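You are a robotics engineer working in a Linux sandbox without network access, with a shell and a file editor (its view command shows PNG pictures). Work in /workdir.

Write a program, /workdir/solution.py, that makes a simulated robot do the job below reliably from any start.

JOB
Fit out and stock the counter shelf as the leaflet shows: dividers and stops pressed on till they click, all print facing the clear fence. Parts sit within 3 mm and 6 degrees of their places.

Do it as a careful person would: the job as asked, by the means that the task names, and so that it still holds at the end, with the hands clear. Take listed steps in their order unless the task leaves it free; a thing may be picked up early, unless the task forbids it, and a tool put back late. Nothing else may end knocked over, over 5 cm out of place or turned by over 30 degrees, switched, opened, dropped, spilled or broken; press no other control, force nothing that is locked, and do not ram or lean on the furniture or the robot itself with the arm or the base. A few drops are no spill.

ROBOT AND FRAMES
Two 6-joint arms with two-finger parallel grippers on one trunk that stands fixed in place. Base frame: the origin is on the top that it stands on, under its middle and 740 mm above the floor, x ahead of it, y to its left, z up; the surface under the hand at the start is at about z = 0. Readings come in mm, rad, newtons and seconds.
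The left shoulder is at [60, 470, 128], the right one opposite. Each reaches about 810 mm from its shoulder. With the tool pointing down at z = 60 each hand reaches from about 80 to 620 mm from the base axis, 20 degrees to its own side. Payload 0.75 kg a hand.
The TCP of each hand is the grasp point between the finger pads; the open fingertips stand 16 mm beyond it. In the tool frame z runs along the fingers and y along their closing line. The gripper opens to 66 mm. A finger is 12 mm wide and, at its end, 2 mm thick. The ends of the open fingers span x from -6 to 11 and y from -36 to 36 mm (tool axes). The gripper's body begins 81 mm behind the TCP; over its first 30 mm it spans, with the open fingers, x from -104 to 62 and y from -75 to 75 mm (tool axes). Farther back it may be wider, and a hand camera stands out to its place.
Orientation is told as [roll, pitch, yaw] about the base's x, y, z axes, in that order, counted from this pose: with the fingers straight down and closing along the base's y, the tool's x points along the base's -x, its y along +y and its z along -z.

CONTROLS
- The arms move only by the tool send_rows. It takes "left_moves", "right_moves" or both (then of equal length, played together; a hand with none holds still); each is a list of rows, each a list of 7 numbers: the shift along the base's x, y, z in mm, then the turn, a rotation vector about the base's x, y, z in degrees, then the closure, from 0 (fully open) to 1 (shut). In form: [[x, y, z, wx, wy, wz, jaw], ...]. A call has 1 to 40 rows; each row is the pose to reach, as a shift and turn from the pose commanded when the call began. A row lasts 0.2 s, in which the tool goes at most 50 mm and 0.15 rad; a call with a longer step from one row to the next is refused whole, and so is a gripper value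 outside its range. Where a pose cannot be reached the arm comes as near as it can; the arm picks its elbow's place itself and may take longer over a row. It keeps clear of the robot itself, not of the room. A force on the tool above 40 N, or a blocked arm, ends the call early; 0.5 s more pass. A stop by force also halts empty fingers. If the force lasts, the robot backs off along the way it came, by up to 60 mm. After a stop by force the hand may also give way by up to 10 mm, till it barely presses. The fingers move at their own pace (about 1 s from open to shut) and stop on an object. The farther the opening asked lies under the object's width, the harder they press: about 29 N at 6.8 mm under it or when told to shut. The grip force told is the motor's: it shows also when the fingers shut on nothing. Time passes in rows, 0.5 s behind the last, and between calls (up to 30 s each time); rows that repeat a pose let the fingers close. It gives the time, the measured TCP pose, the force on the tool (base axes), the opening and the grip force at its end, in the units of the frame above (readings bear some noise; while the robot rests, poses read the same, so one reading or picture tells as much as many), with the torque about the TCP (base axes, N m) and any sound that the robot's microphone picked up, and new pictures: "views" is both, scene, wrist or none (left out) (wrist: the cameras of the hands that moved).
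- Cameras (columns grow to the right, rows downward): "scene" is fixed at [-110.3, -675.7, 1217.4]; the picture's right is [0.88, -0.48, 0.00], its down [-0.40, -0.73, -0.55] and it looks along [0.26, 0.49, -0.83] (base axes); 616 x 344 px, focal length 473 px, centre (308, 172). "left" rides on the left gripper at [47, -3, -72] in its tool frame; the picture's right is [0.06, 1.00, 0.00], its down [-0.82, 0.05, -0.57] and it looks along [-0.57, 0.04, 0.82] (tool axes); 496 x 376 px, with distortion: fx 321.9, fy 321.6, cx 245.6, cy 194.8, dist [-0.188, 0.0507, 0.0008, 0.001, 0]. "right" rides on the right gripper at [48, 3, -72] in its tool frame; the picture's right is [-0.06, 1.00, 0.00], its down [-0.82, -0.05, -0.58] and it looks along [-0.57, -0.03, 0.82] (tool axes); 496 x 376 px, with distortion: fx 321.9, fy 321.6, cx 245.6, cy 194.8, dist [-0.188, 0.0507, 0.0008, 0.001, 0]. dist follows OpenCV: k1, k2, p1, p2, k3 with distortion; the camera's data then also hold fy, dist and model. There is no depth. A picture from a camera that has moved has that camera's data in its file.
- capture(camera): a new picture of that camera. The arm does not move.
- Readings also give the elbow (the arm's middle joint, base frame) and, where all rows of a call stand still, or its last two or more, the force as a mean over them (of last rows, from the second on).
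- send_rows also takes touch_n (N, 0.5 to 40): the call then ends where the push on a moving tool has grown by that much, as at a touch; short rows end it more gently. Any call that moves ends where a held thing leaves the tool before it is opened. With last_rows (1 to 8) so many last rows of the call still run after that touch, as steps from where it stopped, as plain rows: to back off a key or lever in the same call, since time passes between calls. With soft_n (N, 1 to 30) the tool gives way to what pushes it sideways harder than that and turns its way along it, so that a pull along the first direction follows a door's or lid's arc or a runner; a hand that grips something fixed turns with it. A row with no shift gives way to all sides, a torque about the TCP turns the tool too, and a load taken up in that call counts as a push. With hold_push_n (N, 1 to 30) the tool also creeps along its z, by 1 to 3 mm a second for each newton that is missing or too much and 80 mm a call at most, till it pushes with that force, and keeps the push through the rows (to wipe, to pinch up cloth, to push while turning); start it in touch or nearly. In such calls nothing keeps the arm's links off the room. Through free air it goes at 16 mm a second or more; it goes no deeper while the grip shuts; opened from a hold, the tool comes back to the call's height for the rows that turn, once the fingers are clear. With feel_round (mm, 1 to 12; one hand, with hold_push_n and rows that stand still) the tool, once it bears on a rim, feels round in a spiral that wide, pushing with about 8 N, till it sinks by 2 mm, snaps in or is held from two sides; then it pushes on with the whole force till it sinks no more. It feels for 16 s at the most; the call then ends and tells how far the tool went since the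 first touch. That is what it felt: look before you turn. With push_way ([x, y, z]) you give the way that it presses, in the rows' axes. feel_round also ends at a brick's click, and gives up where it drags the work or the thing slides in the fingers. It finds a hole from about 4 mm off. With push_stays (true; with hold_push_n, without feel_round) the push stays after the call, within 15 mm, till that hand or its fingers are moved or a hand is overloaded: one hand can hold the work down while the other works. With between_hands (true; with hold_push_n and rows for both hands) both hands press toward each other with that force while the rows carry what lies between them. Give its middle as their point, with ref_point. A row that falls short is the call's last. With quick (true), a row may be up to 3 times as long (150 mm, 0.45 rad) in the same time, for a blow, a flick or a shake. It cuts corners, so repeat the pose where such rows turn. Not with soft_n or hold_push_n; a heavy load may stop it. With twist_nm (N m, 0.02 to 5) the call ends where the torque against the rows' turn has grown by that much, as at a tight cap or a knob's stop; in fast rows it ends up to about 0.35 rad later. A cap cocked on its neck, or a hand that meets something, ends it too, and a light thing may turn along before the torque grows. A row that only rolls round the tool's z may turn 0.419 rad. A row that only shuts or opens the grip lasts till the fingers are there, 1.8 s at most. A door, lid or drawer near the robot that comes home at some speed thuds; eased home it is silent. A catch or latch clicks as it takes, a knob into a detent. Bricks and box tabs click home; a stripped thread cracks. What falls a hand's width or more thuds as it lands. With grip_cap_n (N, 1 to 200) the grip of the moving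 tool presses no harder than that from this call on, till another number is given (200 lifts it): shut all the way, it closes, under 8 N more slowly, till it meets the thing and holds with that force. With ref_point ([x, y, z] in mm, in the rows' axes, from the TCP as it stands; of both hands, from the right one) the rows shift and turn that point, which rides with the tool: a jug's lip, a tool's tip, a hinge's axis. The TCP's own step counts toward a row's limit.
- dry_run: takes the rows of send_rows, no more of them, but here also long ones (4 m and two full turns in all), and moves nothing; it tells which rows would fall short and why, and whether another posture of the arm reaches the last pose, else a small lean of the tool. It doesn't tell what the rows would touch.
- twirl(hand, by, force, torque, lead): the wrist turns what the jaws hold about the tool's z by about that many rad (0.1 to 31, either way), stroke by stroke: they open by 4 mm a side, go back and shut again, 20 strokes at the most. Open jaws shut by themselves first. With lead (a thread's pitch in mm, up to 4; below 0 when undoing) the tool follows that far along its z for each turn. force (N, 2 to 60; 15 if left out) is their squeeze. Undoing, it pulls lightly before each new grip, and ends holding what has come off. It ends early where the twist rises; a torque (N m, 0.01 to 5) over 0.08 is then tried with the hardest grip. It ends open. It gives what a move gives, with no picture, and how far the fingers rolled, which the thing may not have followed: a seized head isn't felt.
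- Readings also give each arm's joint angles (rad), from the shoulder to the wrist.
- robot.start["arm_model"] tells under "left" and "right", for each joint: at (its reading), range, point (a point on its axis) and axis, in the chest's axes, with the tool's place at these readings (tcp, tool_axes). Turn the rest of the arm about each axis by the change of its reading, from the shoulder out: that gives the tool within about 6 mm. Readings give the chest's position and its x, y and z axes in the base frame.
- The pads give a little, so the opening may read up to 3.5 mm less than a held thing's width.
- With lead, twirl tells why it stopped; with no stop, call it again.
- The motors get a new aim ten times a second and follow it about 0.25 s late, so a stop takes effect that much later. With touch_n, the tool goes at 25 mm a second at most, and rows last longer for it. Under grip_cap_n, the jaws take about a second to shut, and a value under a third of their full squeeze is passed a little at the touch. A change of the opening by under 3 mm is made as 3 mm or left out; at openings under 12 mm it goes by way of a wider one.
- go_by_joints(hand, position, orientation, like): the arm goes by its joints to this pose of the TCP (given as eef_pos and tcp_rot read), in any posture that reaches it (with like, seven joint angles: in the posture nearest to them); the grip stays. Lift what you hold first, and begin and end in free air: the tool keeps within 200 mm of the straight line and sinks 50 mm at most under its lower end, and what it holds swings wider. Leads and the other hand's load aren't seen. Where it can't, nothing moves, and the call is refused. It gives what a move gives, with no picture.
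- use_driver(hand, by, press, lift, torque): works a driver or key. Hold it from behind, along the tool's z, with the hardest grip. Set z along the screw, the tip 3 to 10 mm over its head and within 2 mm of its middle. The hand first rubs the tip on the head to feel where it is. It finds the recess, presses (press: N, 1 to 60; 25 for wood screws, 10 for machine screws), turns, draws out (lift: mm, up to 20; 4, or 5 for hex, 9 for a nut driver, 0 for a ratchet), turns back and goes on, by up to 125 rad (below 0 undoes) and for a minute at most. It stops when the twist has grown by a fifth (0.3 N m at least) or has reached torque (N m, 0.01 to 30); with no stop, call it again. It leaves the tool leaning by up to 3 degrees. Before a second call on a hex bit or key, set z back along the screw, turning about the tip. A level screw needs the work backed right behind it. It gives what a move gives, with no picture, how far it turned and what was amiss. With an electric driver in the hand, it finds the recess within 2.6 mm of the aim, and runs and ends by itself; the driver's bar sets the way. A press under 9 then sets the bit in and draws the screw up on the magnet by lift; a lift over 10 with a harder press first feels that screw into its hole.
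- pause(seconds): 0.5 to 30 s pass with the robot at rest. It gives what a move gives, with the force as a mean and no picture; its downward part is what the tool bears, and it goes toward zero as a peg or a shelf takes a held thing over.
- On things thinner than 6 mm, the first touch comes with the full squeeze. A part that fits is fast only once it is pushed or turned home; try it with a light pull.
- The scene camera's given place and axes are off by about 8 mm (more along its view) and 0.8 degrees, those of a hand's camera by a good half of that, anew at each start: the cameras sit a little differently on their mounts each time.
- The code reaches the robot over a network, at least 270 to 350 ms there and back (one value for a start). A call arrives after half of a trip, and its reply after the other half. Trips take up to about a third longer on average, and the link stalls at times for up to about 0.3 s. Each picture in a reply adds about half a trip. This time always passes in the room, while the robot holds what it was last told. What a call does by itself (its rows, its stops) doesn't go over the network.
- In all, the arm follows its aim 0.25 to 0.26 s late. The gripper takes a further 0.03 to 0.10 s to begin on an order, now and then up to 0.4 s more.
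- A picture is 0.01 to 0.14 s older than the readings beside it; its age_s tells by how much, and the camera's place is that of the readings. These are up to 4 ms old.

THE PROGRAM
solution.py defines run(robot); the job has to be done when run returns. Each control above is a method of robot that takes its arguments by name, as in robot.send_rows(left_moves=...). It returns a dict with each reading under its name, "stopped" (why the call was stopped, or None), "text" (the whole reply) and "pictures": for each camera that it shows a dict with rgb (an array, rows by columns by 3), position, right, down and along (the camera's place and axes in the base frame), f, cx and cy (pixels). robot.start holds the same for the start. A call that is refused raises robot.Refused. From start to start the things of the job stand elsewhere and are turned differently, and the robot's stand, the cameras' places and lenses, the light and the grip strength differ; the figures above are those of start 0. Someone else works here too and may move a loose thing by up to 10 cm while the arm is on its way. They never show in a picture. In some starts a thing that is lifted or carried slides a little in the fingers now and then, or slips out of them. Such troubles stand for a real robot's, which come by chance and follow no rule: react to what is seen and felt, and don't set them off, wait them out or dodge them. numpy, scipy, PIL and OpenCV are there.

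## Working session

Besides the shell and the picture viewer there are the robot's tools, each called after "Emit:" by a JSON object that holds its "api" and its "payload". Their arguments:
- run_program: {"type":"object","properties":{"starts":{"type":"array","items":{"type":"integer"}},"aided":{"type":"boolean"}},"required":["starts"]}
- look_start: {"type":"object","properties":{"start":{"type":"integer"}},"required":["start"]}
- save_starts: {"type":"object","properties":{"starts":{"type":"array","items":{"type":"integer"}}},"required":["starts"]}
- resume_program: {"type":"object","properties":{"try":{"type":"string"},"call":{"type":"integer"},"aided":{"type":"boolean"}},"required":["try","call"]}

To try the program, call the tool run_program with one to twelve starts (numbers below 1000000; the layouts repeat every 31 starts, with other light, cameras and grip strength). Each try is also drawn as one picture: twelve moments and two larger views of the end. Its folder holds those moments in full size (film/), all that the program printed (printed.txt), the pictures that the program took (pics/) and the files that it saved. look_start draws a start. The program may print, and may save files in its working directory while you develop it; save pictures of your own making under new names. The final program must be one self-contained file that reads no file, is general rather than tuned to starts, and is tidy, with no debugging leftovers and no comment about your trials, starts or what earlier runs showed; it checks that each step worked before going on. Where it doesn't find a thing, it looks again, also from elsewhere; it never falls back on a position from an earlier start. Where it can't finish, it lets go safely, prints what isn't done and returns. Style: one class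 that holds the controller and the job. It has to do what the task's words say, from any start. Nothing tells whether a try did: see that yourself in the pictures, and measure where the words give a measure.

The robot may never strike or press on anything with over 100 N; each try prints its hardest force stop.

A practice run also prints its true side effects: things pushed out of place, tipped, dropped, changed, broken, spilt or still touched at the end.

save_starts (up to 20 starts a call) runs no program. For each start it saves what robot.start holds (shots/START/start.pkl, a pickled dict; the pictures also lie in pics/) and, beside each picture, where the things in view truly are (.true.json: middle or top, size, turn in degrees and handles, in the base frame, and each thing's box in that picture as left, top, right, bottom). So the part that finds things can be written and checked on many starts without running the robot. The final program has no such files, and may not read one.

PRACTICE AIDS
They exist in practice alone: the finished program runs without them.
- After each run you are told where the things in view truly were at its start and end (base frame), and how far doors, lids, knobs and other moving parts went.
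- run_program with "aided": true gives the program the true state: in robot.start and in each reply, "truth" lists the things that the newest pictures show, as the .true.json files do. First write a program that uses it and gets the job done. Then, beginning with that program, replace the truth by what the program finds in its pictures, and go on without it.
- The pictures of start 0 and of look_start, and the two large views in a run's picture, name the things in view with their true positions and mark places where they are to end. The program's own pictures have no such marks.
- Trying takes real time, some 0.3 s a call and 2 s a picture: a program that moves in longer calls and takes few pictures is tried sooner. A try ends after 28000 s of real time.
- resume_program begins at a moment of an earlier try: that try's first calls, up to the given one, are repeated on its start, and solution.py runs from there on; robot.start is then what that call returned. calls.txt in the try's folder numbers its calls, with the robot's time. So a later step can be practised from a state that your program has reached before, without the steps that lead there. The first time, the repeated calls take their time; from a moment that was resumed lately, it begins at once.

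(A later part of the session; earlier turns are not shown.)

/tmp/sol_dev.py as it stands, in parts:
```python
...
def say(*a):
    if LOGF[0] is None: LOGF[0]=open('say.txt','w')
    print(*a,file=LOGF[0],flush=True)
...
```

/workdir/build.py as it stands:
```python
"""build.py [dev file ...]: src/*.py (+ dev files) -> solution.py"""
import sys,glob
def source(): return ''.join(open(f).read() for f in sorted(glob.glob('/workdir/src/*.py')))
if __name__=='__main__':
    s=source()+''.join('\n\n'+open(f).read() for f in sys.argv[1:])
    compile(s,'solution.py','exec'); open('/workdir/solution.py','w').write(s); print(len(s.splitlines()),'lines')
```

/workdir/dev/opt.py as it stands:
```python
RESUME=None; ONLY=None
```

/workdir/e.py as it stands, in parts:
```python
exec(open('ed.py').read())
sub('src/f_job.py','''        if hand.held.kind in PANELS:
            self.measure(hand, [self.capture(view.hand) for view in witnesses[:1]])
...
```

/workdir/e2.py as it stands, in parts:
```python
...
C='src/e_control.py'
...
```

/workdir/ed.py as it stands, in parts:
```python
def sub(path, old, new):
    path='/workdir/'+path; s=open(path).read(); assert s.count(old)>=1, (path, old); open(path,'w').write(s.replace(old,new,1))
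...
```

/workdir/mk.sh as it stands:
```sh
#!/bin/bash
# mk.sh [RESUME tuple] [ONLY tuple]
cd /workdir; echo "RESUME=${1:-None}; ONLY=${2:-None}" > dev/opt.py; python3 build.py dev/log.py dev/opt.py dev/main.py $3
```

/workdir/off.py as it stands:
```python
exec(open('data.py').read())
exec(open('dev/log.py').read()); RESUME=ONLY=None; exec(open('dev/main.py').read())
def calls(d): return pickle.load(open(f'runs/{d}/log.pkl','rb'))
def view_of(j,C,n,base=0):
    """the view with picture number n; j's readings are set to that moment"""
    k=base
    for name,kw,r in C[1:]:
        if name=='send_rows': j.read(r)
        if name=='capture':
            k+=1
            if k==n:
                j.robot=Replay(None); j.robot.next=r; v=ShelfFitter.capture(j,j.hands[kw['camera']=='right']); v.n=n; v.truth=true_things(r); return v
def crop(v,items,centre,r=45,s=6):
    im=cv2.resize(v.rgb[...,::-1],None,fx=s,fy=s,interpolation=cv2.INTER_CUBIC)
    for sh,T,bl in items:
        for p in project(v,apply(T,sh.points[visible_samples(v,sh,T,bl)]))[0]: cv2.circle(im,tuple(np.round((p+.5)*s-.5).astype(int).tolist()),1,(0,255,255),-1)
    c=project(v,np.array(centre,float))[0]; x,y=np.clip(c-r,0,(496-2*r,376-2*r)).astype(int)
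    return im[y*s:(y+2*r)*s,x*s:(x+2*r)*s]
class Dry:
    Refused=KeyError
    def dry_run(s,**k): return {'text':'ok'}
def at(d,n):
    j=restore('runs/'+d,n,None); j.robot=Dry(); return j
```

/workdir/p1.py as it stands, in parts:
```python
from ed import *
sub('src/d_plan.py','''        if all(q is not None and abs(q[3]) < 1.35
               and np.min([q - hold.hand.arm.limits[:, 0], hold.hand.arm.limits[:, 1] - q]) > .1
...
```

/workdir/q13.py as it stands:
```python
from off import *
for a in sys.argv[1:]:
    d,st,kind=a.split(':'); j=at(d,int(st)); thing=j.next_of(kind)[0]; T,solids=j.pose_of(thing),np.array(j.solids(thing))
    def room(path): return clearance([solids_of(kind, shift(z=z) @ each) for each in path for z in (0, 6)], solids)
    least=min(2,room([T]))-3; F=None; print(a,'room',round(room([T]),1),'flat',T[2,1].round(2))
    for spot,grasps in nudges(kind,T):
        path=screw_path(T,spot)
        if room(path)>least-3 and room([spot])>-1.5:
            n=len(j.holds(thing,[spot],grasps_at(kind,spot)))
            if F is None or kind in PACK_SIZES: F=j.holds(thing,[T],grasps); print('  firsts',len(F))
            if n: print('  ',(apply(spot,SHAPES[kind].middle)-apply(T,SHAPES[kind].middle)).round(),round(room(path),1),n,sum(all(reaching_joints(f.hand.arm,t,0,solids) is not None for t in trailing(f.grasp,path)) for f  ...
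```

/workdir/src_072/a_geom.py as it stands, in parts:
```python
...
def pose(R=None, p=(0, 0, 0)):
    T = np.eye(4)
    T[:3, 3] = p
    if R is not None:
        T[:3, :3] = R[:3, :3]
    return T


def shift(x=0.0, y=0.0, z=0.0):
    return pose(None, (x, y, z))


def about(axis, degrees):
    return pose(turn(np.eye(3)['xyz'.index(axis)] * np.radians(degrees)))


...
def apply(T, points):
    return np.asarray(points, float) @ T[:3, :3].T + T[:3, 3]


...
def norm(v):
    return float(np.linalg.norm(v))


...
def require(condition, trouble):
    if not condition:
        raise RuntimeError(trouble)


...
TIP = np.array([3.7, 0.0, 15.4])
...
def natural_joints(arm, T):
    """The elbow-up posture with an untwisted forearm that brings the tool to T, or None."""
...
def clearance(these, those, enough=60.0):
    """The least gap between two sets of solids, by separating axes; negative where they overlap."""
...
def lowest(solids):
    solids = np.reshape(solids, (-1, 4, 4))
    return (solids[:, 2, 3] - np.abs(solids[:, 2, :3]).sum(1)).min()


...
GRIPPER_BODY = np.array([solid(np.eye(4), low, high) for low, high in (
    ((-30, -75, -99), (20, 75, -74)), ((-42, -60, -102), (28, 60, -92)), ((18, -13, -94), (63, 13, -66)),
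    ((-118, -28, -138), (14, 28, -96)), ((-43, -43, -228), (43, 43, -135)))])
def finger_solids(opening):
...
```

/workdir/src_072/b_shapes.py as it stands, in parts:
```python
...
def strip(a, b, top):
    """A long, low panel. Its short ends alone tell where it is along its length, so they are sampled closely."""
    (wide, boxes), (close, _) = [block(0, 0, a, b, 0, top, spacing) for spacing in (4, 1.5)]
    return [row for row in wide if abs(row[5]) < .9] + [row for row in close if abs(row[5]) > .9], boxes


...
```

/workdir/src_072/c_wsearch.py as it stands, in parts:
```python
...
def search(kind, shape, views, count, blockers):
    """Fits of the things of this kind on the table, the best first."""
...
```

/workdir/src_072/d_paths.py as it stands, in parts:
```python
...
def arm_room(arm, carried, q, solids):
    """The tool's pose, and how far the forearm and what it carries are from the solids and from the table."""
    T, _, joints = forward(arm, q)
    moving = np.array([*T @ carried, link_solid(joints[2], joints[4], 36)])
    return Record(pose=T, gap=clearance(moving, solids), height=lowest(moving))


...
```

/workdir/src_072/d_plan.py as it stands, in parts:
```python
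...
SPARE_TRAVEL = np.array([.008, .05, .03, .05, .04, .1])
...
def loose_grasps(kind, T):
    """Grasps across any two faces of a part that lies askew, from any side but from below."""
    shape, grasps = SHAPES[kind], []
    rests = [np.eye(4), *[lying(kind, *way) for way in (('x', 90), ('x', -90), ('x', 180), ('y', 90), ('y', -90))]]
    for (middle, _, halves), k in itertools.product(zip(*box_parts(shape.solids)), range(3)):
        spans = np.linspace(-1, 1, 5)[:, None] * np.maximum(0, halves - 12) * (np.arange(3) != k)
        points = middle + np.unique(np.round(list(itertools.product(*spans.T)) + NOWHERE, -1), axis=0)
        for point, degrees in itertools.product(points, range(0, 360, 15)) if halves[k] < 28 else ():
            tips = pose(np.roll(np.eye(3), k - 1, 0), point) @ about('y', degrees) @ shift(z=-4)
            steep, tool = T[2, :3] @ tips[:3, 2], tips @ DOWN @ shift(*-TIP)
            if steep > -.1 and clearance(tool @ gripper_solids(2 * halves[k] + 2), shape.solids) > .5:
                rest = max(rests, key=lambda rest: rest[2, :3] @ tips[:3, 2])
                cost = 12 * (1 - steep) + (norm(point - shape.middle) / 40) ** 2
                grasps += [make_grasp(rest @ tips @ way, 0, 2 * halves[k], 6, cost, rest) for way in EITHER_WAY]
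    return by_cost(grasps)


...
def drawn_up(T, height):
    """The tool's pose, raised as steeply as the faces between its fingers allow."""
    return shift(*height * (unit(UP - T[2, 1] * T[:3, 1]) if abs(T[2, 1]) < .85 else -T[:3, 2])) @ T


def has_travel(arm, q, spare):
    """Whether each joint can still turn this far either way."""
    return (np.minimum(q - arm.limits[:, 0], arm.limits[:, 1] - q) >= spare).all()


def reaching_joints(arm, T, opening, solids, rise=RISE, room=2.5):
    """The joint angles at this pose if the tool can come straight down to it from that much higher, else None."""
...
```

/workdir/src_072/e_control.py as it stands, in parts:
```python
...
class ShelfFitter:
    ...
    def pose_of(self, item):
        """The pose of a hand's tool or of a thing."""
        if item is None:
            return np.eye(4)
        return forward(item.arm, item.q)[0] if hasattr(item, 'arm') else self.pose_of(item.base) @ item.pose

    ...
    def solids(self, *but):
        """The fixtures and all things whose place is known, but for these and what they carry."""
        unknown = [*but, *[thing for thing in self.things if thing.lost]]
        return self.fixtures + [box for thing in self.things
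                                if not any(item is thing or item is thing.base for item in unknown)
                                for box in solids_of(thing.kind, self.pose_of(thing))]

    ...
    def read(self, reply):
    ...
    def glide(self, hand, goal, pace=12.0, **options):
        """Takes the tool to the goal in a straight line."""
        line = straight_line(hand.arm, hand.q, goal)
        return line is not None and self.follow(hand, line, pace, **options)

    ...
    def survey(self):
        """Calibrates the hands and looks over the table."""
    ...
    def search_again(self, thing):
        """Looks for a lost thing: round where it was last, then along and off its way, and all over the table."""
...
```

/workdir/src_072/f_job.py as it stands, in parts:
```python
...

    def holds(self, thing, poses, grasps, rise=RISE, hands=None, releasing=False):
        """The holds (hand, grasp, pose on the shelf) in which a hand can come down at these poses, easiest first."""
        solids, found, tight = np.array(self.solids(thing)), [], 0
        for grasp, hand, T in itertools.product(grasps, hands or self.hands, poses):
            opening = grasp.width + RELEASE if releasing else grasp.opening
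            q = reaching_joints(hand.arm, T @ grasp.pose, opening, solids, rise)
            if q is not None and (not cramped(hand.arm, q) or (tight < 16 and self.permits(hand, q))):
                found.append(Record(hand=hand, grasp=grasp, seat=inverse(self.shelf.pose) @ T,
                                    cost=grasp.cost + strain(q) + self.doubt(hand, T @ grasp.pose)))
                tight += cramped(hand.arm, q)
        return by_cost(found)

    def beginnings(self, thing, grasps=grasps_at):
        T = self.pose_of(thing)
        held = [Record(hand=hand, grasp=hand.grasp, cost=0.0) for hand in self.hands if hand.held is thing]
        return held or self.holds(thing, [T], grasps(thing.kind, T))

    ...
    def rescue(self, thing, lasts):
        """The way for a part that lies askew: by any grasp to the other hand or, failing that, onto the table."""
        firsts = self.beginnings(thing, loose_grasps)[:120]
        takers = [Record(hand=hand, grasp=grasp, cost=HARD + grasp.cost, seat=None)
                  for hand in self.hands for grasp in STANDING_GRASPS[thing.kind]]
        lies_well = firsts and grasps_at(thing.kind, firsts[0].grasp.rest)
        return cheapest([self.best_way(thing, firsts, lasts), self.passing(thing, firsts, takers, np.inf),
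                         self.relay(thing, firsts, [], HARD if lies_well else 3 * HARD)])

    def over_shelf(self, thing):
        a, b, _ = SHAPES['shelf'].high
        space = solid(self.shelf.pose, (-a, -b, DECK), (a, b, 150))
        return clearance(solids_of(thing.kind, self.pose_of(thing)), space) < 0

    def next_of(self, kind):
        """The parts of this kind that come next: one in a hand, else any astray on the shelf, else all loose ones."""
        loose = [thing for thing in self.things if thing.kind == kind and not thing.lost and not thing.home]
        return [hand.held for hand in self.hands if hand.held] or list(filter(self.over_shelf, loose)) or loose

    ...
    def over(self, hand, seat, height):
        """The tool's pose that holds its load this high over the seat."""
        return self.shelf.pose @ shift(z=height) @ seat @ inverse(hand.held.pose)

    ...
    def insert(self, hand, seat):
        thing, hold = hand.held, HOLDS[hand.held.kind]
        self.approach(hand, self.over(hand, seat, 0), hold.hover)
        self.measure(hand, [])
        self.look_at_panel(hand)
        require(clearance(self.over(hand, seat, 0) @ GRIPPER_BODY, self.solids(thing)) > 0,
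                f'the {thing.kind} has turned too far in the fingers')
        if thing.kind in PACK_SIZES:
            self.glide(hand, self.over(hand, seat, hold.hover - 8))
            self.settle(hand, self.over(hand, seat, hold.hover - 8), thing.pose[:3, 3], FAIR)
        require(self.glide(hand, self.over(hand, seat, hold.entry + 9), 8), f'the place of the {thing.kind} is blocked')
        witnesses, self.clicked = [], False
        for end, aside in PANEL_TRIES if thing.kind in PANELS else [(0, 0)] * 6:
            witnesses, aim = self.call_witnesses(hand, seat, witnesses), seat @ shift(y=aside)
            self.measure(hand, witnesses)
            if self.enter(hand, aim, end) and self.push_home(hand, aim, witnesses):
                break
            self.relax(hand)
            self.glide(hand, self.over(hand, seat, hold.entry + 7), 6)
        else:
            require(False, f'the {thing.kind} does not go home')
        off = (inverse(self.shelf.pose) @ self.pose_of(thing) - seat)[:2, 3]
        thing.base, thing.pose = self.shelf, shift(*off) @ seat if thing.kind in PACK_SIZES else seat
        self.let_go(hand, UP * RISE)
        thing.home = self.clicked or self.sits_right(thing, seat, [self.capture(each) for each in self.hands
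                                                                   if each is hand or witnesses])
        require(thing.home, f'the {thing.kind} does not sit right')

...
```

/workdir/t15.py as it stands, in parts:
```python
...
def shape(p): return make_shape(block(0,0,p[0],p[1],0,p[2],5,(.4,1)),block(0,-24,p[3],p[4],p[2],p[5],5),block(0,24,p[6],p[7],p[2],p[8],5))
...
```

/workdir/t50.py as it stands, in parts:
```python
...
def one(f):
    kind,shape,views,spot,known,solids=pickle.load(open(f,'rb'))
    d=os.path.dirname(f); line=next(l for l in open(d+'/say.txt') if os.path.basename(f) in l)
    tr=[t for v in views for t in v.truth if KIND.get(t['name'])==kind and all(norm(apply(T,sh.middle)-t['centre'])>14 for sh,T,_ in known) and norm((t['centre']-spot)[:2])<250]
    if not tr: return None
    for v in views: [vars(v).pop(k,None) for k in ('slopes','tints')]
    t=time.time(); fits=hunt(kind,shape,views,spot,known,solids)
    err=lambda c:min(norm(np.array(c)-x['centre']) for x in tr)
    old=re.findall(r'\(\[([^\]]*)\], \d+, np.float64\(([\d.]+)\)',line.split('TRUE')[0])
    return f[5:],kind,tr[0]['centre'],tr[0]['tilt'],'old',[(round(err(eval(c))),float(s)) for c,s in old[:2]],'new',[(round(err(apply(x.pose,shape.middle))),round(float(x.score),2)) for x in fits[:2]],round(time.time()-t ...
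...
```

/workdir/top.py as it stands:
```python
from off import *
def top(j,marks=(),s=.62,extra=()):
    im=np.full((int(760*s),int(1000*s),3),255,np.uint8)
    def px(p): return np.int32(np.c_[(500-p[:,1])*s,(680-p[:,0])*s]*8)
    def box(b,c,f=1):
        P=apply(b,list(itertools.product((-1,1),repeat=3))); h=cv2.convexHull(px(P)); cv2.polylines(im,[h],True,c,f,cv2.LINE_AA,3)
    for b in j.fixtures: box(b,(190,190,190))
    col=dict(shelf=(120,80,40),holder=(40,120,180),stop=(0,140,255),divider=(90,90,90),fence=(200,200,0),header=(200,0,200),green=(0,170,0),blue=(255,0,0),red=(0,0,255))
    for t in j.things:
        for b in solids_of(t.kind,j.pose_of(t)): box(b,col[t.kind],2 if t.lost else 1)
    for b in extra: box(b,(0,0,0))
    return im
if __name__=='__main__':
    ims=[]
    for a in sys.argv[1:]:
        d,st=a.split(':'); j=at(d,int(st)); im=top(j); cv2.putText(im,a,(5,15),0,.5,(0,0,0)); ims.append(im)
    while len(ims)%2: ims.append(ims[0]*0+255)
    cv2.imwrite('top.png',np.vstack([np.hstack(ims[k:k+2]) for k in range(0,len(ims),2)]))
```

View /workdir/m.png

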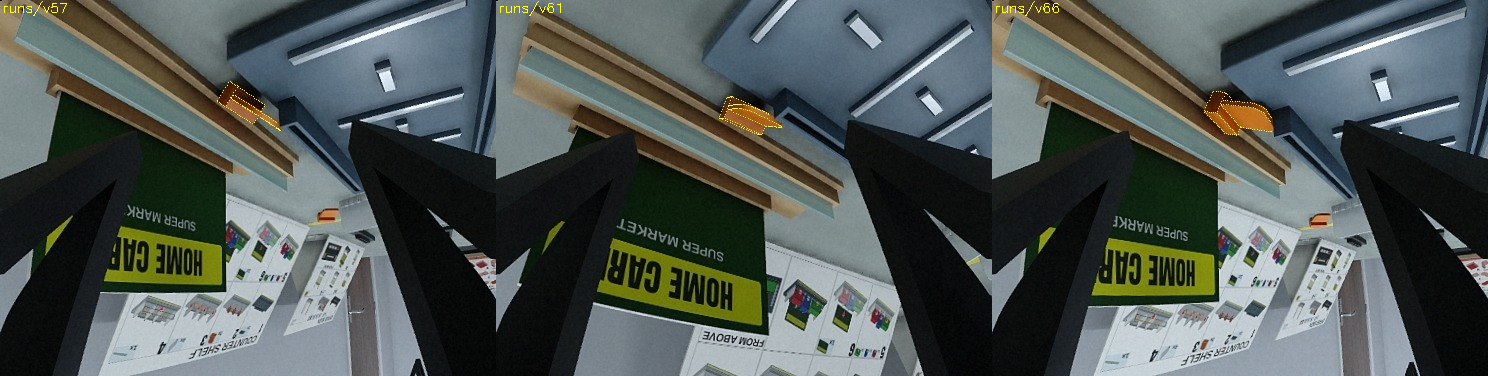

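```bash
cd /workdir && cat > q18.py <<'E'
from off import *
from collections import Counter
for a in sys.argv[1:]:
    d,st,kind=a.split(':'); j=at(d,int(st)); things=j.next_of(kind); print(a,[j.pose_of(t)[:3,3].round() for t in things],[j.over_shelf(t) for t in things])
    th=min(things,key=lambda t:j.pose_of(t)[2,2]); T=j.pose_of(th); solids=np.array(j.solids(th)); print(T.round(2))
    G=loose_grasps(kind,T); C=Counter(); best=[]
    for g in G:
        tool=T@g.pose
        for hand in j.hands:
            q=natural_joints(hand.arm,tool)
            if q is None or not has_travel(hand.arm,q,SPARE_TRAVEL): C['reach']+=1; continue
            lifts=np.array([drawn_up(tool,z) for z in (0,20,40)])[:,None]; f=finger_solids(g.opening); body=arm_room(hand.arm,GRIPPER_BODY,q,solids)
            v=dict(body=min(body.gap,clearance(lifts@GRIPPER_BODY,solids))-5,h=body.height-15,low=lowest(tool@f)+2.5,fing=clearance(lifts@f,solids)-2.5)
            C[tuple(k for k in v if v[k]<0)]+=1; best.append((min(v.values()),hand.name,g.width,tool[:3,2].round(2),apply(tool,TIP).round(),{k:round(float(x),1) for k,x in v.items()}))
    print(len(G),C)
    for b in sorted(best,key=lambda b:-b[0])[:6]: print(*b[1:])
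E
python3 q18.py 073_start226:147:stop 073_start226:175:stop
```

```text
073_start226:147:stop [array([ 362., -148.,    8.])] [np.True_]
[[   0.1    0.7   -0.7  362.3]
 [  -1.     0.1   -0.1 -147.6]
 [   0.     0.7    0.7    8.2]
 [   0.     0.     0.     1. ]]
124 Counter({'reach': 202, ('body', 'fing'): 16, ('fing',): 14, ('body', 'h', 'fing'): 8, ('body', 'h', 'low', 'fing'): 7, ('body', 'low', 'fing'): 1})
right 32.0 [-0. -0. -1.] [ 358. -148.    8.] {'body': 5.4, 'h': 74.3, 'low': 10.5, 'fing': -2.4}
right 32.0 [-0. -0. -1.] [ 347. -149.   20.] {'body': 17.4, 'h': 86.3, 'low': 22.6, 'fing': -3.0}
right 32.0 [ 0.2  0.  -1. ] [ 348. -149.   20.] {'body': 7.5, 'h': 68.8, 'low': 21.0, 'fing': -6.8}
right 32.0 [ 0.2  0.  -1. ] [ 359. -148.    8.] {'body': -7.2, 'h': 56.7, 'low': 9.0, 'fing': -2.8}
right 32.0 [-0.3 -0.  -1. ] [ 345. -149.   20.] {'body': -7.7, 'h': 68.3, 'low': 21.0, 'fing': -0.8}
right 32.0 [ 0.2  0.  -1. ] [ 348. -149.   20.] {'body': 39.3, 'h': 81.8, 'low': 20.8, 'fing': -7.8}
073_start226:175:stop [array([ 370., -153.,   11.])] [np.True_]
[[  -0.1    0.4   -0.9  369.6]
 [  -1.    -0.1    0.1 -152.6]
 [  -0.1    0.9    0.4   10.6]
 [   0.     0.     0.     1. ]]
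122 Counter({'reach': 187, ('body', 'fing'): 17, ('body', 'h', 'fing'): 16, ('body', 'h', 'low', 'fing'): 15, ('fing',): 9})
right 32.0 [-0.1  0.1 -1. ] [ 348. -150.   15.] {'body': 2.3, 'h': 71.8, 'low': 15.1, 'fing': -1.5}
right 32.0 [ 0.4  0.  -0.9] [ 366. -152.    9.] {'body': 5.2, 'h': 46.0, 'low': 7.2, 'fing': -2.9}
right 32.0 [ 0.1  0.1 -1. ] [ 349. -150.   15.] {'body': 26.0, 'h': 79.5, 'low': 15.1, 'fing': -3.3}
right 32.0 [ 0.1  0.1 -1. ] [ 365. -152.    9.] {'body': 10.3, 'h': 72.9, 'low': 8.5, 'fing': -3.4}
right 32.0 [ 0.4  0.  -0.9] [ 366. -152.    9.] {'body': 31.3, 'h': 49.3, 'low': 6.9, 'fing': -4.1}
right 32.0 [ 0.4  0.  -0.9] [ 350. -151.   16.] {'body': 17.6, 'h': 52.6, 'low': 13.8, 'fing': -4.2}
```

```bash
cd /workdir && python3 - <<'E'
from ed import sub
sub('src/d_plan.py','''        for point, degrees in itertools.product(points, range(0, 360, 15)) if halves[k] < 28 else ():
            tips = pose(np.roll(np.eye(3), k - 1, 0), point) @ about('y', degrees) @ shift(z=-4)
''','''        for point, degrees, aside in itertools.product(points, range(0, 360, 10), (0, 4, -4)) if halves[k] < 28 else ():
            tips = pose(np.roll(np.eye(3), k - 1, 0), point) @ about('y', degrees) @ shift(aside, 0, -4)
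''')
sub('src/d_plan.py','''cost = 12 * (1 - steep) + (norm(point - shape.middle) / 40) ** 2''','''cost = 12 * (1 - steep) + (norm(point - shape.middle) / 40) ** 2 + abs(aside) / 2''')
E
python3 build.py >/dev/null; ./mk.sh; time python3 q18.py 073_start226:147:stop 073_start226:175:stop; for s in 207 210 214 211; do echo $s $(grep -B1 -m1 "no way" runs/065_start$s/say.txt | head -1) $(ls runs/065_start$s/state* | sed 's/.*state//;s/.pkl//' | sort -n | tail -3); done
```

```text
2664 lines
073_start226:147:stop [array([ 362., -148.,    8.])] [np.True_]
[[   0.1    0.7   -0.7  362.3]
 [  -1.     0.1   -0.1 -147.6]
 [   0.     0.7    0.7    8.2]
 [   0.     0.     0.     1. ]]
548 Counter({'reach': 889, ('body', 'fing'): 80, ('fing',): 56, ('body', 'h', 'fing'): 36, ('body', 'h', 'low', 'fing'): 29, ('body', 'low', 'fing'): 4, ('body',): 2})
right 32.0 [-0.1 -0.  -1. ] [ 350. -149.   20.] {'body': 4.6, 'h': 80.5, 'low': 21.7, 'fing': -1.9}
right 32.0 [-0.1 -0.  -1. ] [ 346. -149.   20.] {'body': 8.6, 'h': 80.8, 'low': 22.0, 'fing': -2.3}
right 32.0 [-0.1 -0.  -1. ] [ 354. -148.    8.] {'body': 0.5, 'h': 69.1, 'low': 10.3, 'fing': -2.8}
right 32.0 [ 0.1  0.  -1. ] [ 363. -148.    8.] {'body': 8.4, 'h': 75.7, 'low': 10.3, 'fing': -3.1}
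right 32.0 [ 0.1  0.  -1. ] [ 359. -148.    8.] {'body': 12.3, 'h': 75.4, 'low': 9.9, 'fing': -3.4}
right 32.0 [ 0.2  0.  -1. ] [ 351. -149.   21.] {'body': 7.5, 'h': 69.8, 'low': 22.0, 'fing': -3.5}
073_start226:175:stop [array([ 370., -153.,   11.])] [np.True_]
[[  -0.1    0.4   -0.9  369.6]
 [  -1.    -0.1    0.1 -152.6]
 [  -0.1    0.9    0.4   10.6]
 [   0.     0.     0.     1. ]]
550 Counter({'reach': 842, ('body', 'h', 'fing'): 81, ('body', 'fing'): 71, ('body', 'h', 'low', 'fing'): 66, ('fing',): 36, (): 2, ('body',): 2})
right 32.0 [-0.   0.1 -1. ] [ 353. -151.   15.] {'body': 7.1, 'h': 77.4, 'low': 15.5, 'fing': 0.9}
right 32.0 [ 0.1  0.1 -1. ] [ 353. -151.   16.] {'body': 22.0, 'h': 80.0, 'low': 15.6, 'fing': 0.7}
right 32.0 [ 0.3  0.  -0.9] [ 354. -151.   17.] {'body': 6.6, 'h': 60.9, 'low': 15.4, 'fing': -0.1}
right 32.0 [ 0.1  0.1 -1. ] [ 361. -151.    8.] {'body': 14.3, 'h': 72.4, 'low': 8.0, 'fing': -1.0}
right 32.0 [ 0.3  0.  -0.9] [ 350. -151.   15.] {'body': 6.6, 'h': 59.7, 'low': 14.2, 'fing': -2.2}
right 32.0 [-0.   0.1 -1. ] [ 349. -150.   15.] {'body': 11.0, 'h': 77.6, 'low': 15.7, 'fing': -2.3}
207 == fence #539 664 678 692
210 == fence #502 611 635 659
214 == stop #550 550 560 567
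211 708 803 810
real	0m2.963s
user	0m3.108s
sys	0m0.040s
```

```bash
cd /workdir && python3 - <<'E'
from ed import sub
sub('src/f_job.py','hands=None, releasing=False):','hands=None, releasing=False, room=2.5):')
sub('src/f_job.py','q = reaching_joints(hand.arm, T @ grasp.pose, opening, solids, rise)\n','q = reaching_joints(hand.arm, T @ grasp.pose, opening, solids, rise, room)\n')
sub('src/f_job.py','def beginnings(self, thing, grasps=grasps_at):','def beginnings(self, thing, grasps=grasps_at, room=2.5):')
sub('src/f_job.py','return held or self.holds(thing, [T], grasps(thing.kind, T))','return held or self.holds(thing, [T], grasps(thing.kind, T), room=room)')
sub('src/f_job.py','firsts = self.beginnings(thing, loose_grasps)[:120]','firsts = (self.beginnings(thing, loose_grasps) or self.beginnings(thing, loose_grasps, .2))[:120]')
E
./mk.sh "('073_start226',147)" "('stop',)"; cat q12.py; for a in 073_start226:147:stop 073_start226:175:stop 065_start207:539:fence 065_start210:502:fence 065_start214:550:stop; do timeout 280 python3 q12.py $a 2>&1 | tail -1 | cut -c1-200 & done; wait
```

```text
2664 lines
from off import *
for a in sys.argv[1:]:
    d,st,kind=a.split(':'); j=at(d,int(st)); t=time.time()
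    try: w=j.plan(kind); print(a,w.thing.kind,w.thing.pose[:3,3],fmt(w),w.first.grasp.width,round(time.time()-t,1))
    except RuntimeError as e: print(a,e,round(time.time()-t,1))
073_start226:147:stop stop [ 362.3 -147.6    8.1] way(24.1 rightg(x0 c0.1) spot[420 120   0]) 32.0 20.2
073_start226:175:stop stop [ 369.6 -152.6   10.5] way(26.0 rightg(x0 c2.0) spot[99 30 10]) 32.0 21.7
065_start207:539:fence there is no way to bring the fence to its place 22.3
065_start210:502:fence there is no way to bring the fence to its place 26.4
065_start214:550:stop there is no way to bring the stop to its place 49.9
```

Emit:
{"api": "resume_program", "payload": {"try": "073_start226", "call": 147, "aided": true}}

```text
start 226: the program ran to its end; ended at 642 s after 145 calls; force stops 0; side effects: none; picture: runs/074_start226/film.png
truly, at the start (base frame, mm): counter shelf middle [260.0, -50.0, 19.0], turned -90.0 degrees; front fence middle [385.0, -155.0, 25.0], turned -91.0 degrees; header board middle [433.0, -156.0, 76.0], turned -91.0 degrees; dish bar pack middle [286.0, -335.0, 34.0], turned -78.0 degrees; freshener pack middle [124.0, -354.0, 45.0], turned 154.0 degrees; rose soap pack middle [246.0, -481.0, 38.0], turned -171.0 degrees; lane divider middle [181.0, 135.0, 28.0], turned -91.0 degrees; lane divider middle [347.0, 189.0, 28.0], turned -64.0 degrees; lane divider middle [212.0, 248.0, 28.0], turned -85.0 degrees; lane divider middle [302.0, 338.0, 28.0], turned -120.0 degrees; back stop middle [146.0, -96.0, 6.0], turned -99.0 degrees; back stop middle [402.0, 333.0, 6.0], turned -19.0 degrees; back stop middle [432.0, 261.0, 6.0], turned -38.0 degrees; figure three tile middle [345.0, 443.0, 35.0], turned -90.0 degrees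; figure four tile middle [275.0, 467.0, 35.0], turned -90.0 degrees; counter shelf leaflet middle [606.0, 154.0, 133.0], turned -90.0 degrees
truly, at the end (base frame, mm): counter shelf middle [260.0, -50.0, 19.0], turned -90.0 degrees; front fence middle [385.0, -155.0, 25.0], turned -91.0 degrees; header board middle [433.0, -156.0, 76.0], turned -91.0 degrees; dish bar pack middle [286.0, -335.0, 34.0], turned -78.0 degrees; freshener pack middle [124.0, -354.0, 45.0], turned 154.0 degrees; rose soap pack middle [246.0, -481.0, 38.0], turned -171.0 degrees; lane divider middle [181.0, 135.0, 28.0], turned -91.0 degrees; lane divider middle [347.0, 189.0, 28.0], turned -64.0 degrees; lane divider middle [212.0, 248.0, 28.0], turned -85.0 degrees; lane divider middle [302.0, 338.0, 28.0], turned -120.0 degrees; back stop middle [261.0, 29.0, 39.0], turned -89.0 degrees; back stop middle [261.0, -60.0, 39.0], turned -90.0 degrees; back stop middle [261.0, -139.0, 39.0], turned 90.0 degrees; figure nine tile middle [345.0, 539.0, 35.0], turned -90.0 degrees; figure one tile middle [345.0, 491.0, 35.0], turned -90.0 degrees; figure five tile middle [275.0, 515.0, 35.0], turned -90.0 degrees
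Not done: 4 x divider, 1 x fence, 1 x green, 1 x blue, 1 x red, 1 x header.
```

```bash
cd /workdir; grep -E "plan|TROUBLE|sits_right|END|hunt|set_down" runs/074_start226/say.txt | sed -E 's/np.float64//g' | cut -c1-200 | head -30; python3 top.py 065_start207:539 065_start210:502 065_start214:550
```

```text
plan(stop) -> way(24.1 rightg(x0 c0.1) spot[420 120   0])
set_down(right [420 120   0]) #159 t389 r13
plan(stop) -> way(8.0 leftg(x0 c0.0) > rightg(x0 c0.0) meet)
plan(stop) -> way(0.0 leftg(x0 c0.0) > leftg(x0 c0.0))
plan(stop) -> way(8.8 rightg(x0 c0.0) > leftg(x0 c0.0) meet)
END {'divider': 4, 'fence': 1, 'green': 1, 'blue': 1, 'red': 1, 'header': 1} 146 82 641.6 214 MB
```

```bash
cd /workdir && python3 - <<'E'
import glob,re,collections
C=collections.Counter(); n=0
for f in sorted(glob.glob('runs/0[3-7]*/say.txt')):
    t=open(f).read()
    if 'DROP' in t or 'survey() #0' not in t or int(f[5:8])<40: continue
    n+=1; L=t.split('\n'); last=None
    for i,l in enumerate(L):
        m=re.match(r'\s*(pick_up|insert|hand_over|set_down)\(',l)
        if m: last=m.group(1)
        if 'TROUBLE' in l and re.search('not got through|not lifted|left the fingers|no path|blocked|does not go',l):
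            nx=next((x for x in L[i+1:i+4] if 'search_again(' in x),None)
            if nx:
                k=re.search(r'search_again\((\w+)',nx).group(1); C[k,last]+=1
                if k in('fence','header'): print(f[5:],k,last,l.strip(),[re.sub('np.float64','',x.split('TRUE')[-1]) for x in L[i:i+12] if 'hunt' in x][:1],L[-2][:40])
print(n,sorted(C.items()))
E
```

```text
046_start94/say.txt fence insert TROUBLE the right hand has not got through [' [([426.0, -87.0, 17.0], 0)]'] END {} 1086 187 1776.1
046_start94/say.txt fence pick_up TROUBLE the fence was not lifted [' [([426.0, -89.0, 17.0], 0)]'] END {} 1086 187 1776.1
048_start116/say.txt fence pick_up TROUBLE the fence was not lifted [' [([387.0, -142.0, 34.0], 4)]'] END {'fence': 1, 'green': 1, 'blue': 1, 
048_start98/say.txt fence insert TROUBLE the fence has left the fingers [' [([186.0, -126.0, 38.0], 25)]'] END {'fence': 1, 'green': 1, 'blue': 1, 
051_start123/say.txt fence hand_over TROUBLE the right hand has not got through [' [([406.0, -99.0, 17.0], 0)]'] END {} 962 186 1663.6 472 MB
053_start135/say.txt fence pick_up TROUBLE the fence was not lifted [' [([407.0, -199.0, 34.0], 4)]'] END {} 718 160 1323.0 463 MB
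055_start152/say.txt fence pick_up TROUBLE the fence was not lifted [' [([454.0, -245.0, 34.0], 4)]'] END {} 873 172 1514.5 472 MB
140 [(('blue', 'insert'), 3), (('blue', 'pick_up'), 3), (('blue', 'set_down'), 1), (('divider', 'hand_over'), 3), (('divider', 'insert'), 2), (('divider', 'pick_up'), 1), (('divider', 'set_down'), 1), (('fence', 'hand_over'), 1), (('fence', 'insert'), 2), (('fence', 'pick_up'), 4), (('green', 'pick_up'), 2), (('holder', 'insert'), 1), (('red', 'pick_up'), 2), (('red', 'set_down'), 1), (('stop', 'hand_over'), 2), (('stop', 'insert'), 5), (('stop', 'pick_up'), 1)]
```

View /workdir/top.png

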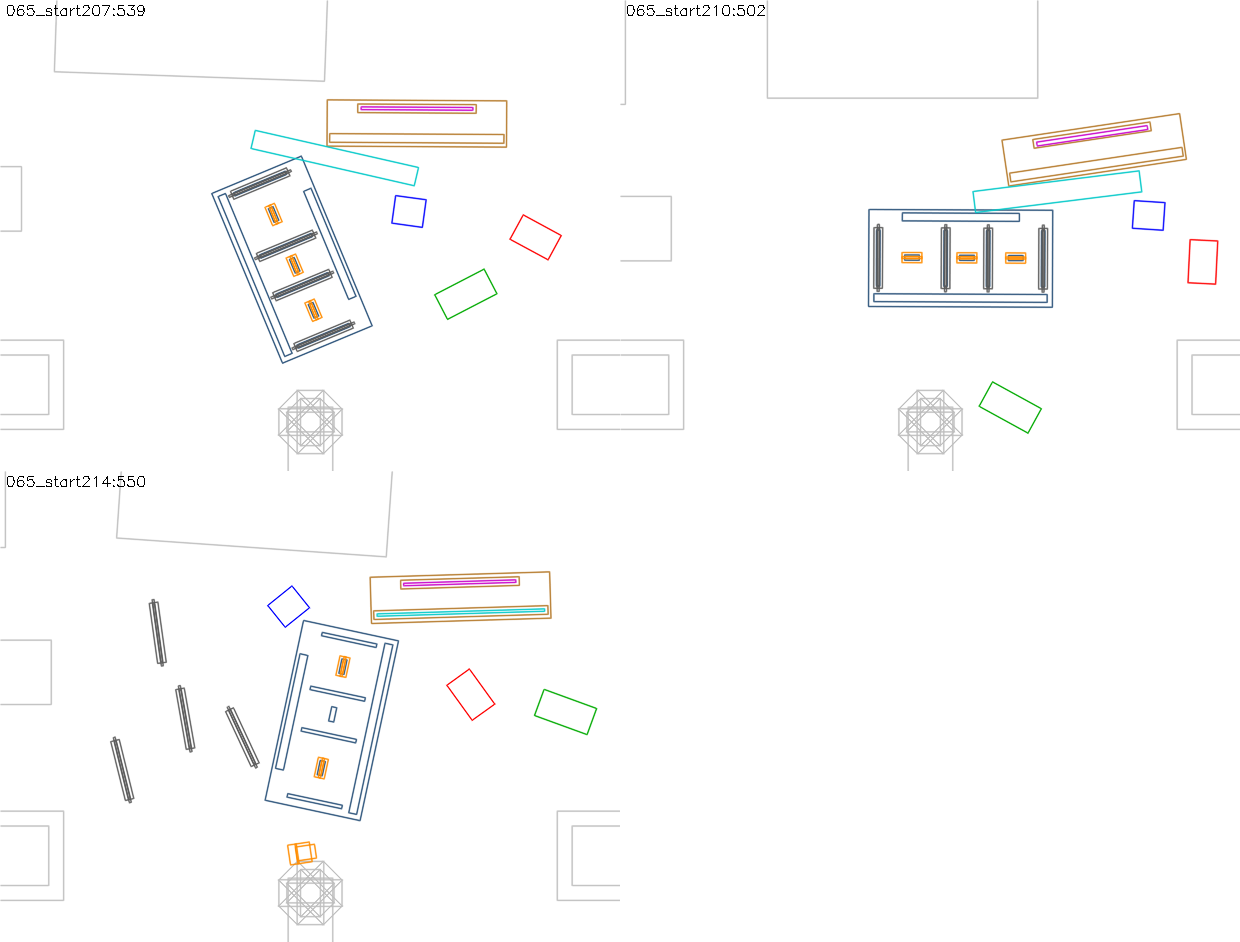

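```bash
cd /workdir && (timeout 500 python3 q13.py 065_start207:539:fence | head -14 > o0.txt &  timeout 500 python3 q13.py 065_start210:502:fence | head -14 > o1.txt; wait); cat o0.txt o1.txt; python3 q18.py 065_start207:539:fence 065_start210:502:fence | cut -c1-200 | grep -v '^ *\[' | awk 'NR<=5 || (NR>8 && NR<14)'
```

```text
065_start207:539:fence room -0.4 flat 0.82
065_start210:502:fence room -4.0 flat 0.99
  firsts 48
   [120.  49. -14.] -8.6 5 1
   [  20. -159.  -14.] -4.0 15 0
   [ 98. 126. -14.] -8.5 17 0
   [  25. -198.  -14.] -4.0 31 0
   [ 158. -123.  -14.] -8.7 20 0
065_start207:539:fence [array([439., -42.,   7.])] [np.True_]
794 Counter({'reach': 1327, ('body', 'h', 'fing'): 84, ('body', 'low', 'fing'): 46, ('body', 'h', 'low', 'fing'): 40, ('body', 'fing'): 39, ('body', 'h', 'low'): 23, ('body', 'h'): 14, ('h', 'low', 'f
left 34.0 [-0.5 -0.7 -0.5] [437.  17.  14.] {'body': 0.6, 'h': -7.6, 'low': -3.9, 'fing': -0.2}
left 34.0 [-0.6 -0.5 -0.6] [451.  72.  15.] {'body': -9.1, 'h': 4.3, 'low': -1.6, 'fing': 18.7}
left 34.0 [-0.6 -0.5 -0.6] [450.  76.  13.] {'body': -9.3, 'h': 2.1, 'low': -3.8, 'fing': 18.4}
065_start210:502:fence [array([ 388., -203.,   14.])] [np.True_]
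986 Counter({'reach': 1508, ('body', 'fing'): 220, ('body', 'h', 'low', 'fing'): 107, ('fing',): 80, ('body', 'h', 'fing'): 48, ('h', 'fing'): 7, ('h', 'low', 'fing'): 2})
right 34.0 [-0.1 -0.  -1. ] [ 364. -149.   12.] {'body': -6.0, 'h': 76.6, 'low': 11.7, 'fing': -7.4}
right 34.0 [-0.1  0.2 -1. ] [ 364. -145.   12.] {'body': -3.5, 'h': 65.1, 'low': 10.6, 'fing': -8.2}
right 34.0 [-0.1  0.2 -1. ] [ 363. -141.   13.] {'body': -2.0, 'h': 65.8, 'low': 11.3, 'fing': -8.2}
```

```bash
cd /workdir && grep -B7 -A1 "is blocked" runs/073_start221/say.txt | cut -c1-170; echo; grep -B70 "does not go home" runs/073_start222/say.txt | grep -E "measure|enter|push_home|TROUBLE" | cut -c1-170; echo;  grep -B8 -A3 "does not sit" runs/073_start225/say.txt | grep -E "measure|sits|push_home|TROUBLE"| cut -c1-170
```

```text
  refit stop v70r 0.67/98 [ 0.6  1.  -1.7] [ 0.1 -0.8 -1. ] 
insert(right [10  1 18]) #241 t504 r384
  refit shelf v71r 0.75/467 [ 0.3  0.5 -0.4] [ 0.2  0.3 -0.1] 
  refit stop v71r 0.59/90 [0.  0.  0.7] [ 0.4  0.3 -0.4] 
  measure None [10.5  0.8 87. ] [ 1.  -2.2  0.6] true [10.  0. 86.] yaw 1 tilt 2
  send right False stopped in row 5 (right hand): the held thing left the tool; the commanded pose is now the measured one None [-0.5 -1.5  2.3]  #244
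  glide 1 [ 2.7 -0.5 21.1] yaw 0.49 F [-0.5 -1.5  2.3]
  TROUBLE the place of the stop is blocked
recover() #244 t512 r389

    measure view131 [ 90.9 -30.   61.4] [ -0.  -10.    1.6] true [ 90.7 -30.   61. ] yaw 1 tilt 10
  push_home(right [ 89 -32  18] ) -> False
  measure view133 [ 91.  -29.9  61.4] [  0.3 -10.1   1.4] true [ 90.7 -30.   61. ] yaw 1 tilt 10
  enter(right [ 89 -32  18] 0) -> False
  measure view135 [ 88.6 -23.9  67.2] [ 0.2 -0.9 -0.8] true [ 88.4 -24.7  67. ] yaw -1 tilt 0
  enter(right [ 89 -32  18] 0) -> False
  measure view137 [ 95.9 -24.5  67.6] [ 0.  -2.7 -2.1] true [ 94.8 -24.4  67. ] yaw -2 tilt 2
  enter(right [ 89 -32  18] 0) -> False
  measure view139 [ 85.7 -24.1  67.2] [-0.2 -0.4 -1.8] true [ 85.4 -23.7  67. ] yaw -2 tilt 0
  enter(right [ 89 -32  18] 0) -> False
  measure view141 [ 89.7 -24.3  67.2] [-0.5  0.4 -1.6] true [ 89.8 -24.4  67. ] yaw -1 tilt 1
  enter(right [ 89 -32  18] 0) -> True
    measure view143 [ 85.9 -30.9  56. ] [ 0.1  0.4 -0. ] true [ 86.5 -30.7  56. ] yaw 0 tilt 1
  push_home(right [ 89 -32  18] ) -> False
  TROUBLE the red does not go home

    measure view128 [ 87.3 -31.5  56.8] [-0.4  0.  -0.1] true [ 90. -33.  56.] yaw -1 tilt 0
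  push_home(right [ 89 -32  18] ) -> True
  sits_right(red [ 89 -32  18] ) -> False [ 2.  -2.2  0.3] true [ 90. -33.  56.] yaw -1 tilt 0
  TROUBLE the red does not sit right
```

```bash
cd /workdir && awk '/== red/{c++} c==1' runs/073_start222/say.txt | grep -vE "register|refit shelf" | cut -c1-150 | sed -n 1,52p;  awk '/== red/{c++} c==2' runs/073_start222/say.txt | grep -E "plan|measure|sits" | cut -c1-150 | head
```

```text
== red #603
  read_print(red) #603 t1075 r826
    refit red v125r 0.90/149 [ 2.2 -1.   0.9] [-0.6 -0.5 -0.2]  alt[0.9, 0.78]
    print red -0.50
plan(red) -> way(0.2 rightg(x0 c0.1) > rightg(x0 c0.1))
pick_up(right red g(x0 c0.1)) #608 t1094 r840
  refit red v126r 0.90/109 [-0.4  0.7  0.4] [ 0.6 -0.2  0.3] 
  refit red v127r 0.91/124 [ 0.3 -0.1  0.1] [ 0.2  0.1 -0.1] 
insert(right [ 89 -32  18]) #618 t1112 r846
  refit red v128r 0.88/120 [0.2 0.2 1.1] [ 0.  -0.1 -0.5] 
  measure None [ 87.4 -26.7 129.2] [ 2.6 -0.5 -0.3] true [ 88.  -26.9 129. ] yaw 0 tilt 2
  glide 1 [ 0.5  1.4 18.8] yaw 0.15 F [ 0.2  0.  -0.6]
  refit red v130r 0.64/176 [ 0.1 -0.   0.2] [0.1 0.1 0.2] 
  measure view129 [ 85.9 -32.7  74.4] [ 0.6 -1.  -0.9] true [ 90.1 -30.8  73. ] yaw 1 tilt 0
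    glide 1 [-1.2 -0.5 16.8] yaw -0.36 F [ 1.1  2.  -2.3]
    settle 3 [ 0.3 -0.  15.1] yaw -0.07 F [-0.8  2.9 -2.3]
    glide 1 [-5.9 -0.4  9.4] yaw -0.76 F [3.  2.5 9.4]
    press (7, 0) [-6.  -0.4  9.2] yaw -0.64 F [ 1.7  4.1 11.2]
    press (7, 2) [-3.9  0.7  7.9] yaw -0.50 F [3.4 5.1 8.5]
    press (7, 3.5) [-5.9  0.6  6.4] yaw -0.61 F [2.6 5.6 7.1]
  enter(right [ 89 -32  18] 0) -> True
    glide 1 [-7.1  0.2  5.4] yaw -0.70 F [ 5.9  5.  19.7]
    refit red v132r 0.79/142 [-3.2 -2.8  1.1] [-7.5  8.2  0.5] 
    measure view131 [ 90.9 -30.   61.4] [ -0.  -10.    1.6] true [ 90.7 -30.   61. ] yaw 1 tilt 10
  push_home(right [ 89 -32  18] ) -> False
  glide 0 [8.5 2.5 6.6] yaw 1.53 F [4.  3.9 6.6]
  refit red v134r 0.81/163 [ 0.  -0.1  0. ] [-0.2  0.   0.1] 
  measure view133 [ 91.  -29.9  61.4] [  0.3 -10.1   1.4] true [ 90.7 -30.   61. ] yaw 1 tilt 10
    glide 0 [8.9 2.9 6.6] yaw 1.34 F [5.2 5.1 4.5]
    settle 8 [-3.5  3.4 14.2] yaw -0.89 F [ 0.9  3.7 -2.1]
    glide 0 [-3.5  3.4 14.2] yaw -0.89 F [ 0.9  3.7 -2.1]
    press (7, 0) [-2.4  5.1 13.1] yaw -0.86 F [ 0.3  1.4 -1.1]
    press (7, 2) [-0.4  8.2 11.5] yaw -0.86 F [ 0.8  1.6 -1.7]
    press (7, 3.5) [ 0.7  9.1 11.6] yaw -0.76 F [0.  1.6 1. ]
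  enter(right [ 89 -32  18] 0) -> False
  glide 0 [ 0.8  9.1 11.7] yaw -0.76 F [-0.7  3.8 -3.7]
  refit red v136r 0.84/136 [0.1 0.2 0.1] [-0.1  0.6 -0.1] 
  measure view135 [ 88.6 -23.9  67.2] [ 0.2 -0.9 -0.8] true [ 88.4 -24.7  67. ] yaw -1 tilt 0
    glide 0 [ 0.5  8.8 11.9] yaw -0.84 F [-0.6  2.5 -3.1]
    settle 8 [-1.4  5.8 14.1] yaw -1.01 F [ 0.4 -0.2 -1.8]
    glide 0 [-1.4  5.8 14.1] yaw -1.01 F [ 0.4 -0.2 -1.8]
    press (7, 0) [ 1.1  7.4 13.7] yaw -1.18 F [ 0.2  0.7 -2. ]
    press (7, 2) [ 4.9  8.1 13.2] yaw -1.41 F [-0.3  0.6 -1.5]
    press (7, 3.5) [ 8.3  8.1 12.3] yaw -1.49 F [-1.3  1.7 -0.8]
  enter(right [ 89 -32  18] 0) -> False
  glide 0 [ 8.4  8.1 12.3] yaw -1.61 F [ 1.2  3.4 -4.5]
  refit red v138r 0.77/218 [-0.8 -0.2 -0.7] [ 0.1  0.  -0.3] 
  measure view137 [ 95.9 -24.5  67.6] [ 0.  -2.7 -2.1] true [ 94.8 -24.4  67. ] yaw -2 tilt 2
    glide 0 [ 9.   8.  12.3] yaw -2.07 F [-0.8  2.5 -3.6]
    settle 8 [-5.1  3.7 15.4] yaw -1.39 F [ 0.2  1.8 -1.5]
    glide 0 [-5.1  3.7 15.4] yaw -1.39 F [ 0.2  1.8 -1.5]
    press (7, 0) [-3.9  4.4 13.5] yaw -1.56 F [-0.2  0.  -1.6]
plan(red) -> way(8.0 rightg(x-1 c0.0) spot[210 -30   0])
```

```bash
cd /workdir && grep -c "glide 0 " runs/0[5-7]*/say.txt | grep -v ":0"; grep -n "def straight_line" -A14 src/d_paths.py
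```

```text
runs/055_start157/say.txt:1
runs/073_start219/say.txt:1
runs/073_start222/say.txt:13
runs/074_start226/say.txt:2
51:def straight_line(arm, q, goal):
52-    """Joint angles that lead the tool straight to the goal, or None."""
53-    start = forward(arm, q)[0]
54-    way, line = difference(goal, start), []
55-    for part in np.linspace(0, 1, 2 + int(max(norm(way[:3]), 200 * norm(way[3:])) / 15))[1:]:
56-        q = nearest_joints(arm, moved(start, way * part), q, 5)
57-        if q is None:
58-            return None
59-        line.append(q)
60-    return line
61-
62-
63-def hand_solids(hand):
64-    """The gripper and what it holds, in the tool's frame."""
65-    held = solids_of(hand.held.kind, hand.held.pose) if hand.held else []
```

```bash
cd /workdir && grep -B4 -A3 "glide 0 " runs/074_start226/say.txt runs/073_start219/say.txt -h | cut -c1-140; python3 - <<'E'
from ed import sub
sub('src/f_job.py','''            self.glide(hand, self.over(hand, seat, hold.entry + 7), 6)
''','''            require(self.glide(hand, self.over(hand, seat, hold.entry + 7), 6), f'the {thing.kind} is hard to lift off')
''')
E
awk 'length>120 {print FILENAME": "FNR}' src/*
```

```text
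  refit shelf v74l 0.70/261 [ 0.1 -0.4 -0. ] [-0.1 -0.1 -0. ] 
  register(view73 shelf) -> True 0.72/869
  refit stop v74l 0.65/201 [ 0.2  2.6 -2. ] [-8.4  0.4 -0.1] 
  measure view73 [ 5.9  0.6 52.7] [-0.9 -7.9  0.5] true [ 6.  0. 52.] yaw 0 tilt 8
    glide 0 [-1.2 -0.5 13.9] yaw 0.56 F [ 2.7 -6.  -0.3]
    settle 8 [-1.5  2.   8.3] yaw 0.11 F [-2.3  6.7 -0.6]
    glide 0 [-1.5  2.   8.3] yaw 0.11 F [-2.3  6.7 -0.6]
    press (7, 0) [-0.6  0.2  4.9] yaw 0.12 F [ 0.2 -1.   3.8]
    press (7, 2) [0.2 0.5 2.7] yaw 0.31 F [ 1.9 -5.6 10.2]
  enter(left [10  1 18] 0) -> True
--
    glide 1 [-3.2 -2.3 21.1] yaw 0.28 F [-0.4 -0.1  5.5]
    press (7, 0) [-4.5 -0.9 20.7] yaw 0.39 F [0.4 2.2 2.7]
    press (np.int64(11), 2) [-6.4  0.9 20. ] yaw 0.56 F [0.7 1.7 3.7]
    press (np.int64(15), 3.5) [-12.4   3.6  17.6] yaw 0.68 F [-0.2  1.   3.7]
    glide 0 [-12.4   3.6  17.6] yaw 0.68 F [-0.2  1.   3.7]
    glide 1 [2.4 2.5 8.1] yaw 0.25 F [-0.4  1.   5.4]
  enter(right [ 0 67 18] 1) -> True
    glide 1 [ 0.7  1.4 10.3] yaw 0.05 F [-1.   2.4  0.9]
```

```bash
cd /workdir && rm -rf src_075 && cp -r src src_075 && ./mk.sh None None
```

```text
2664 lines
```

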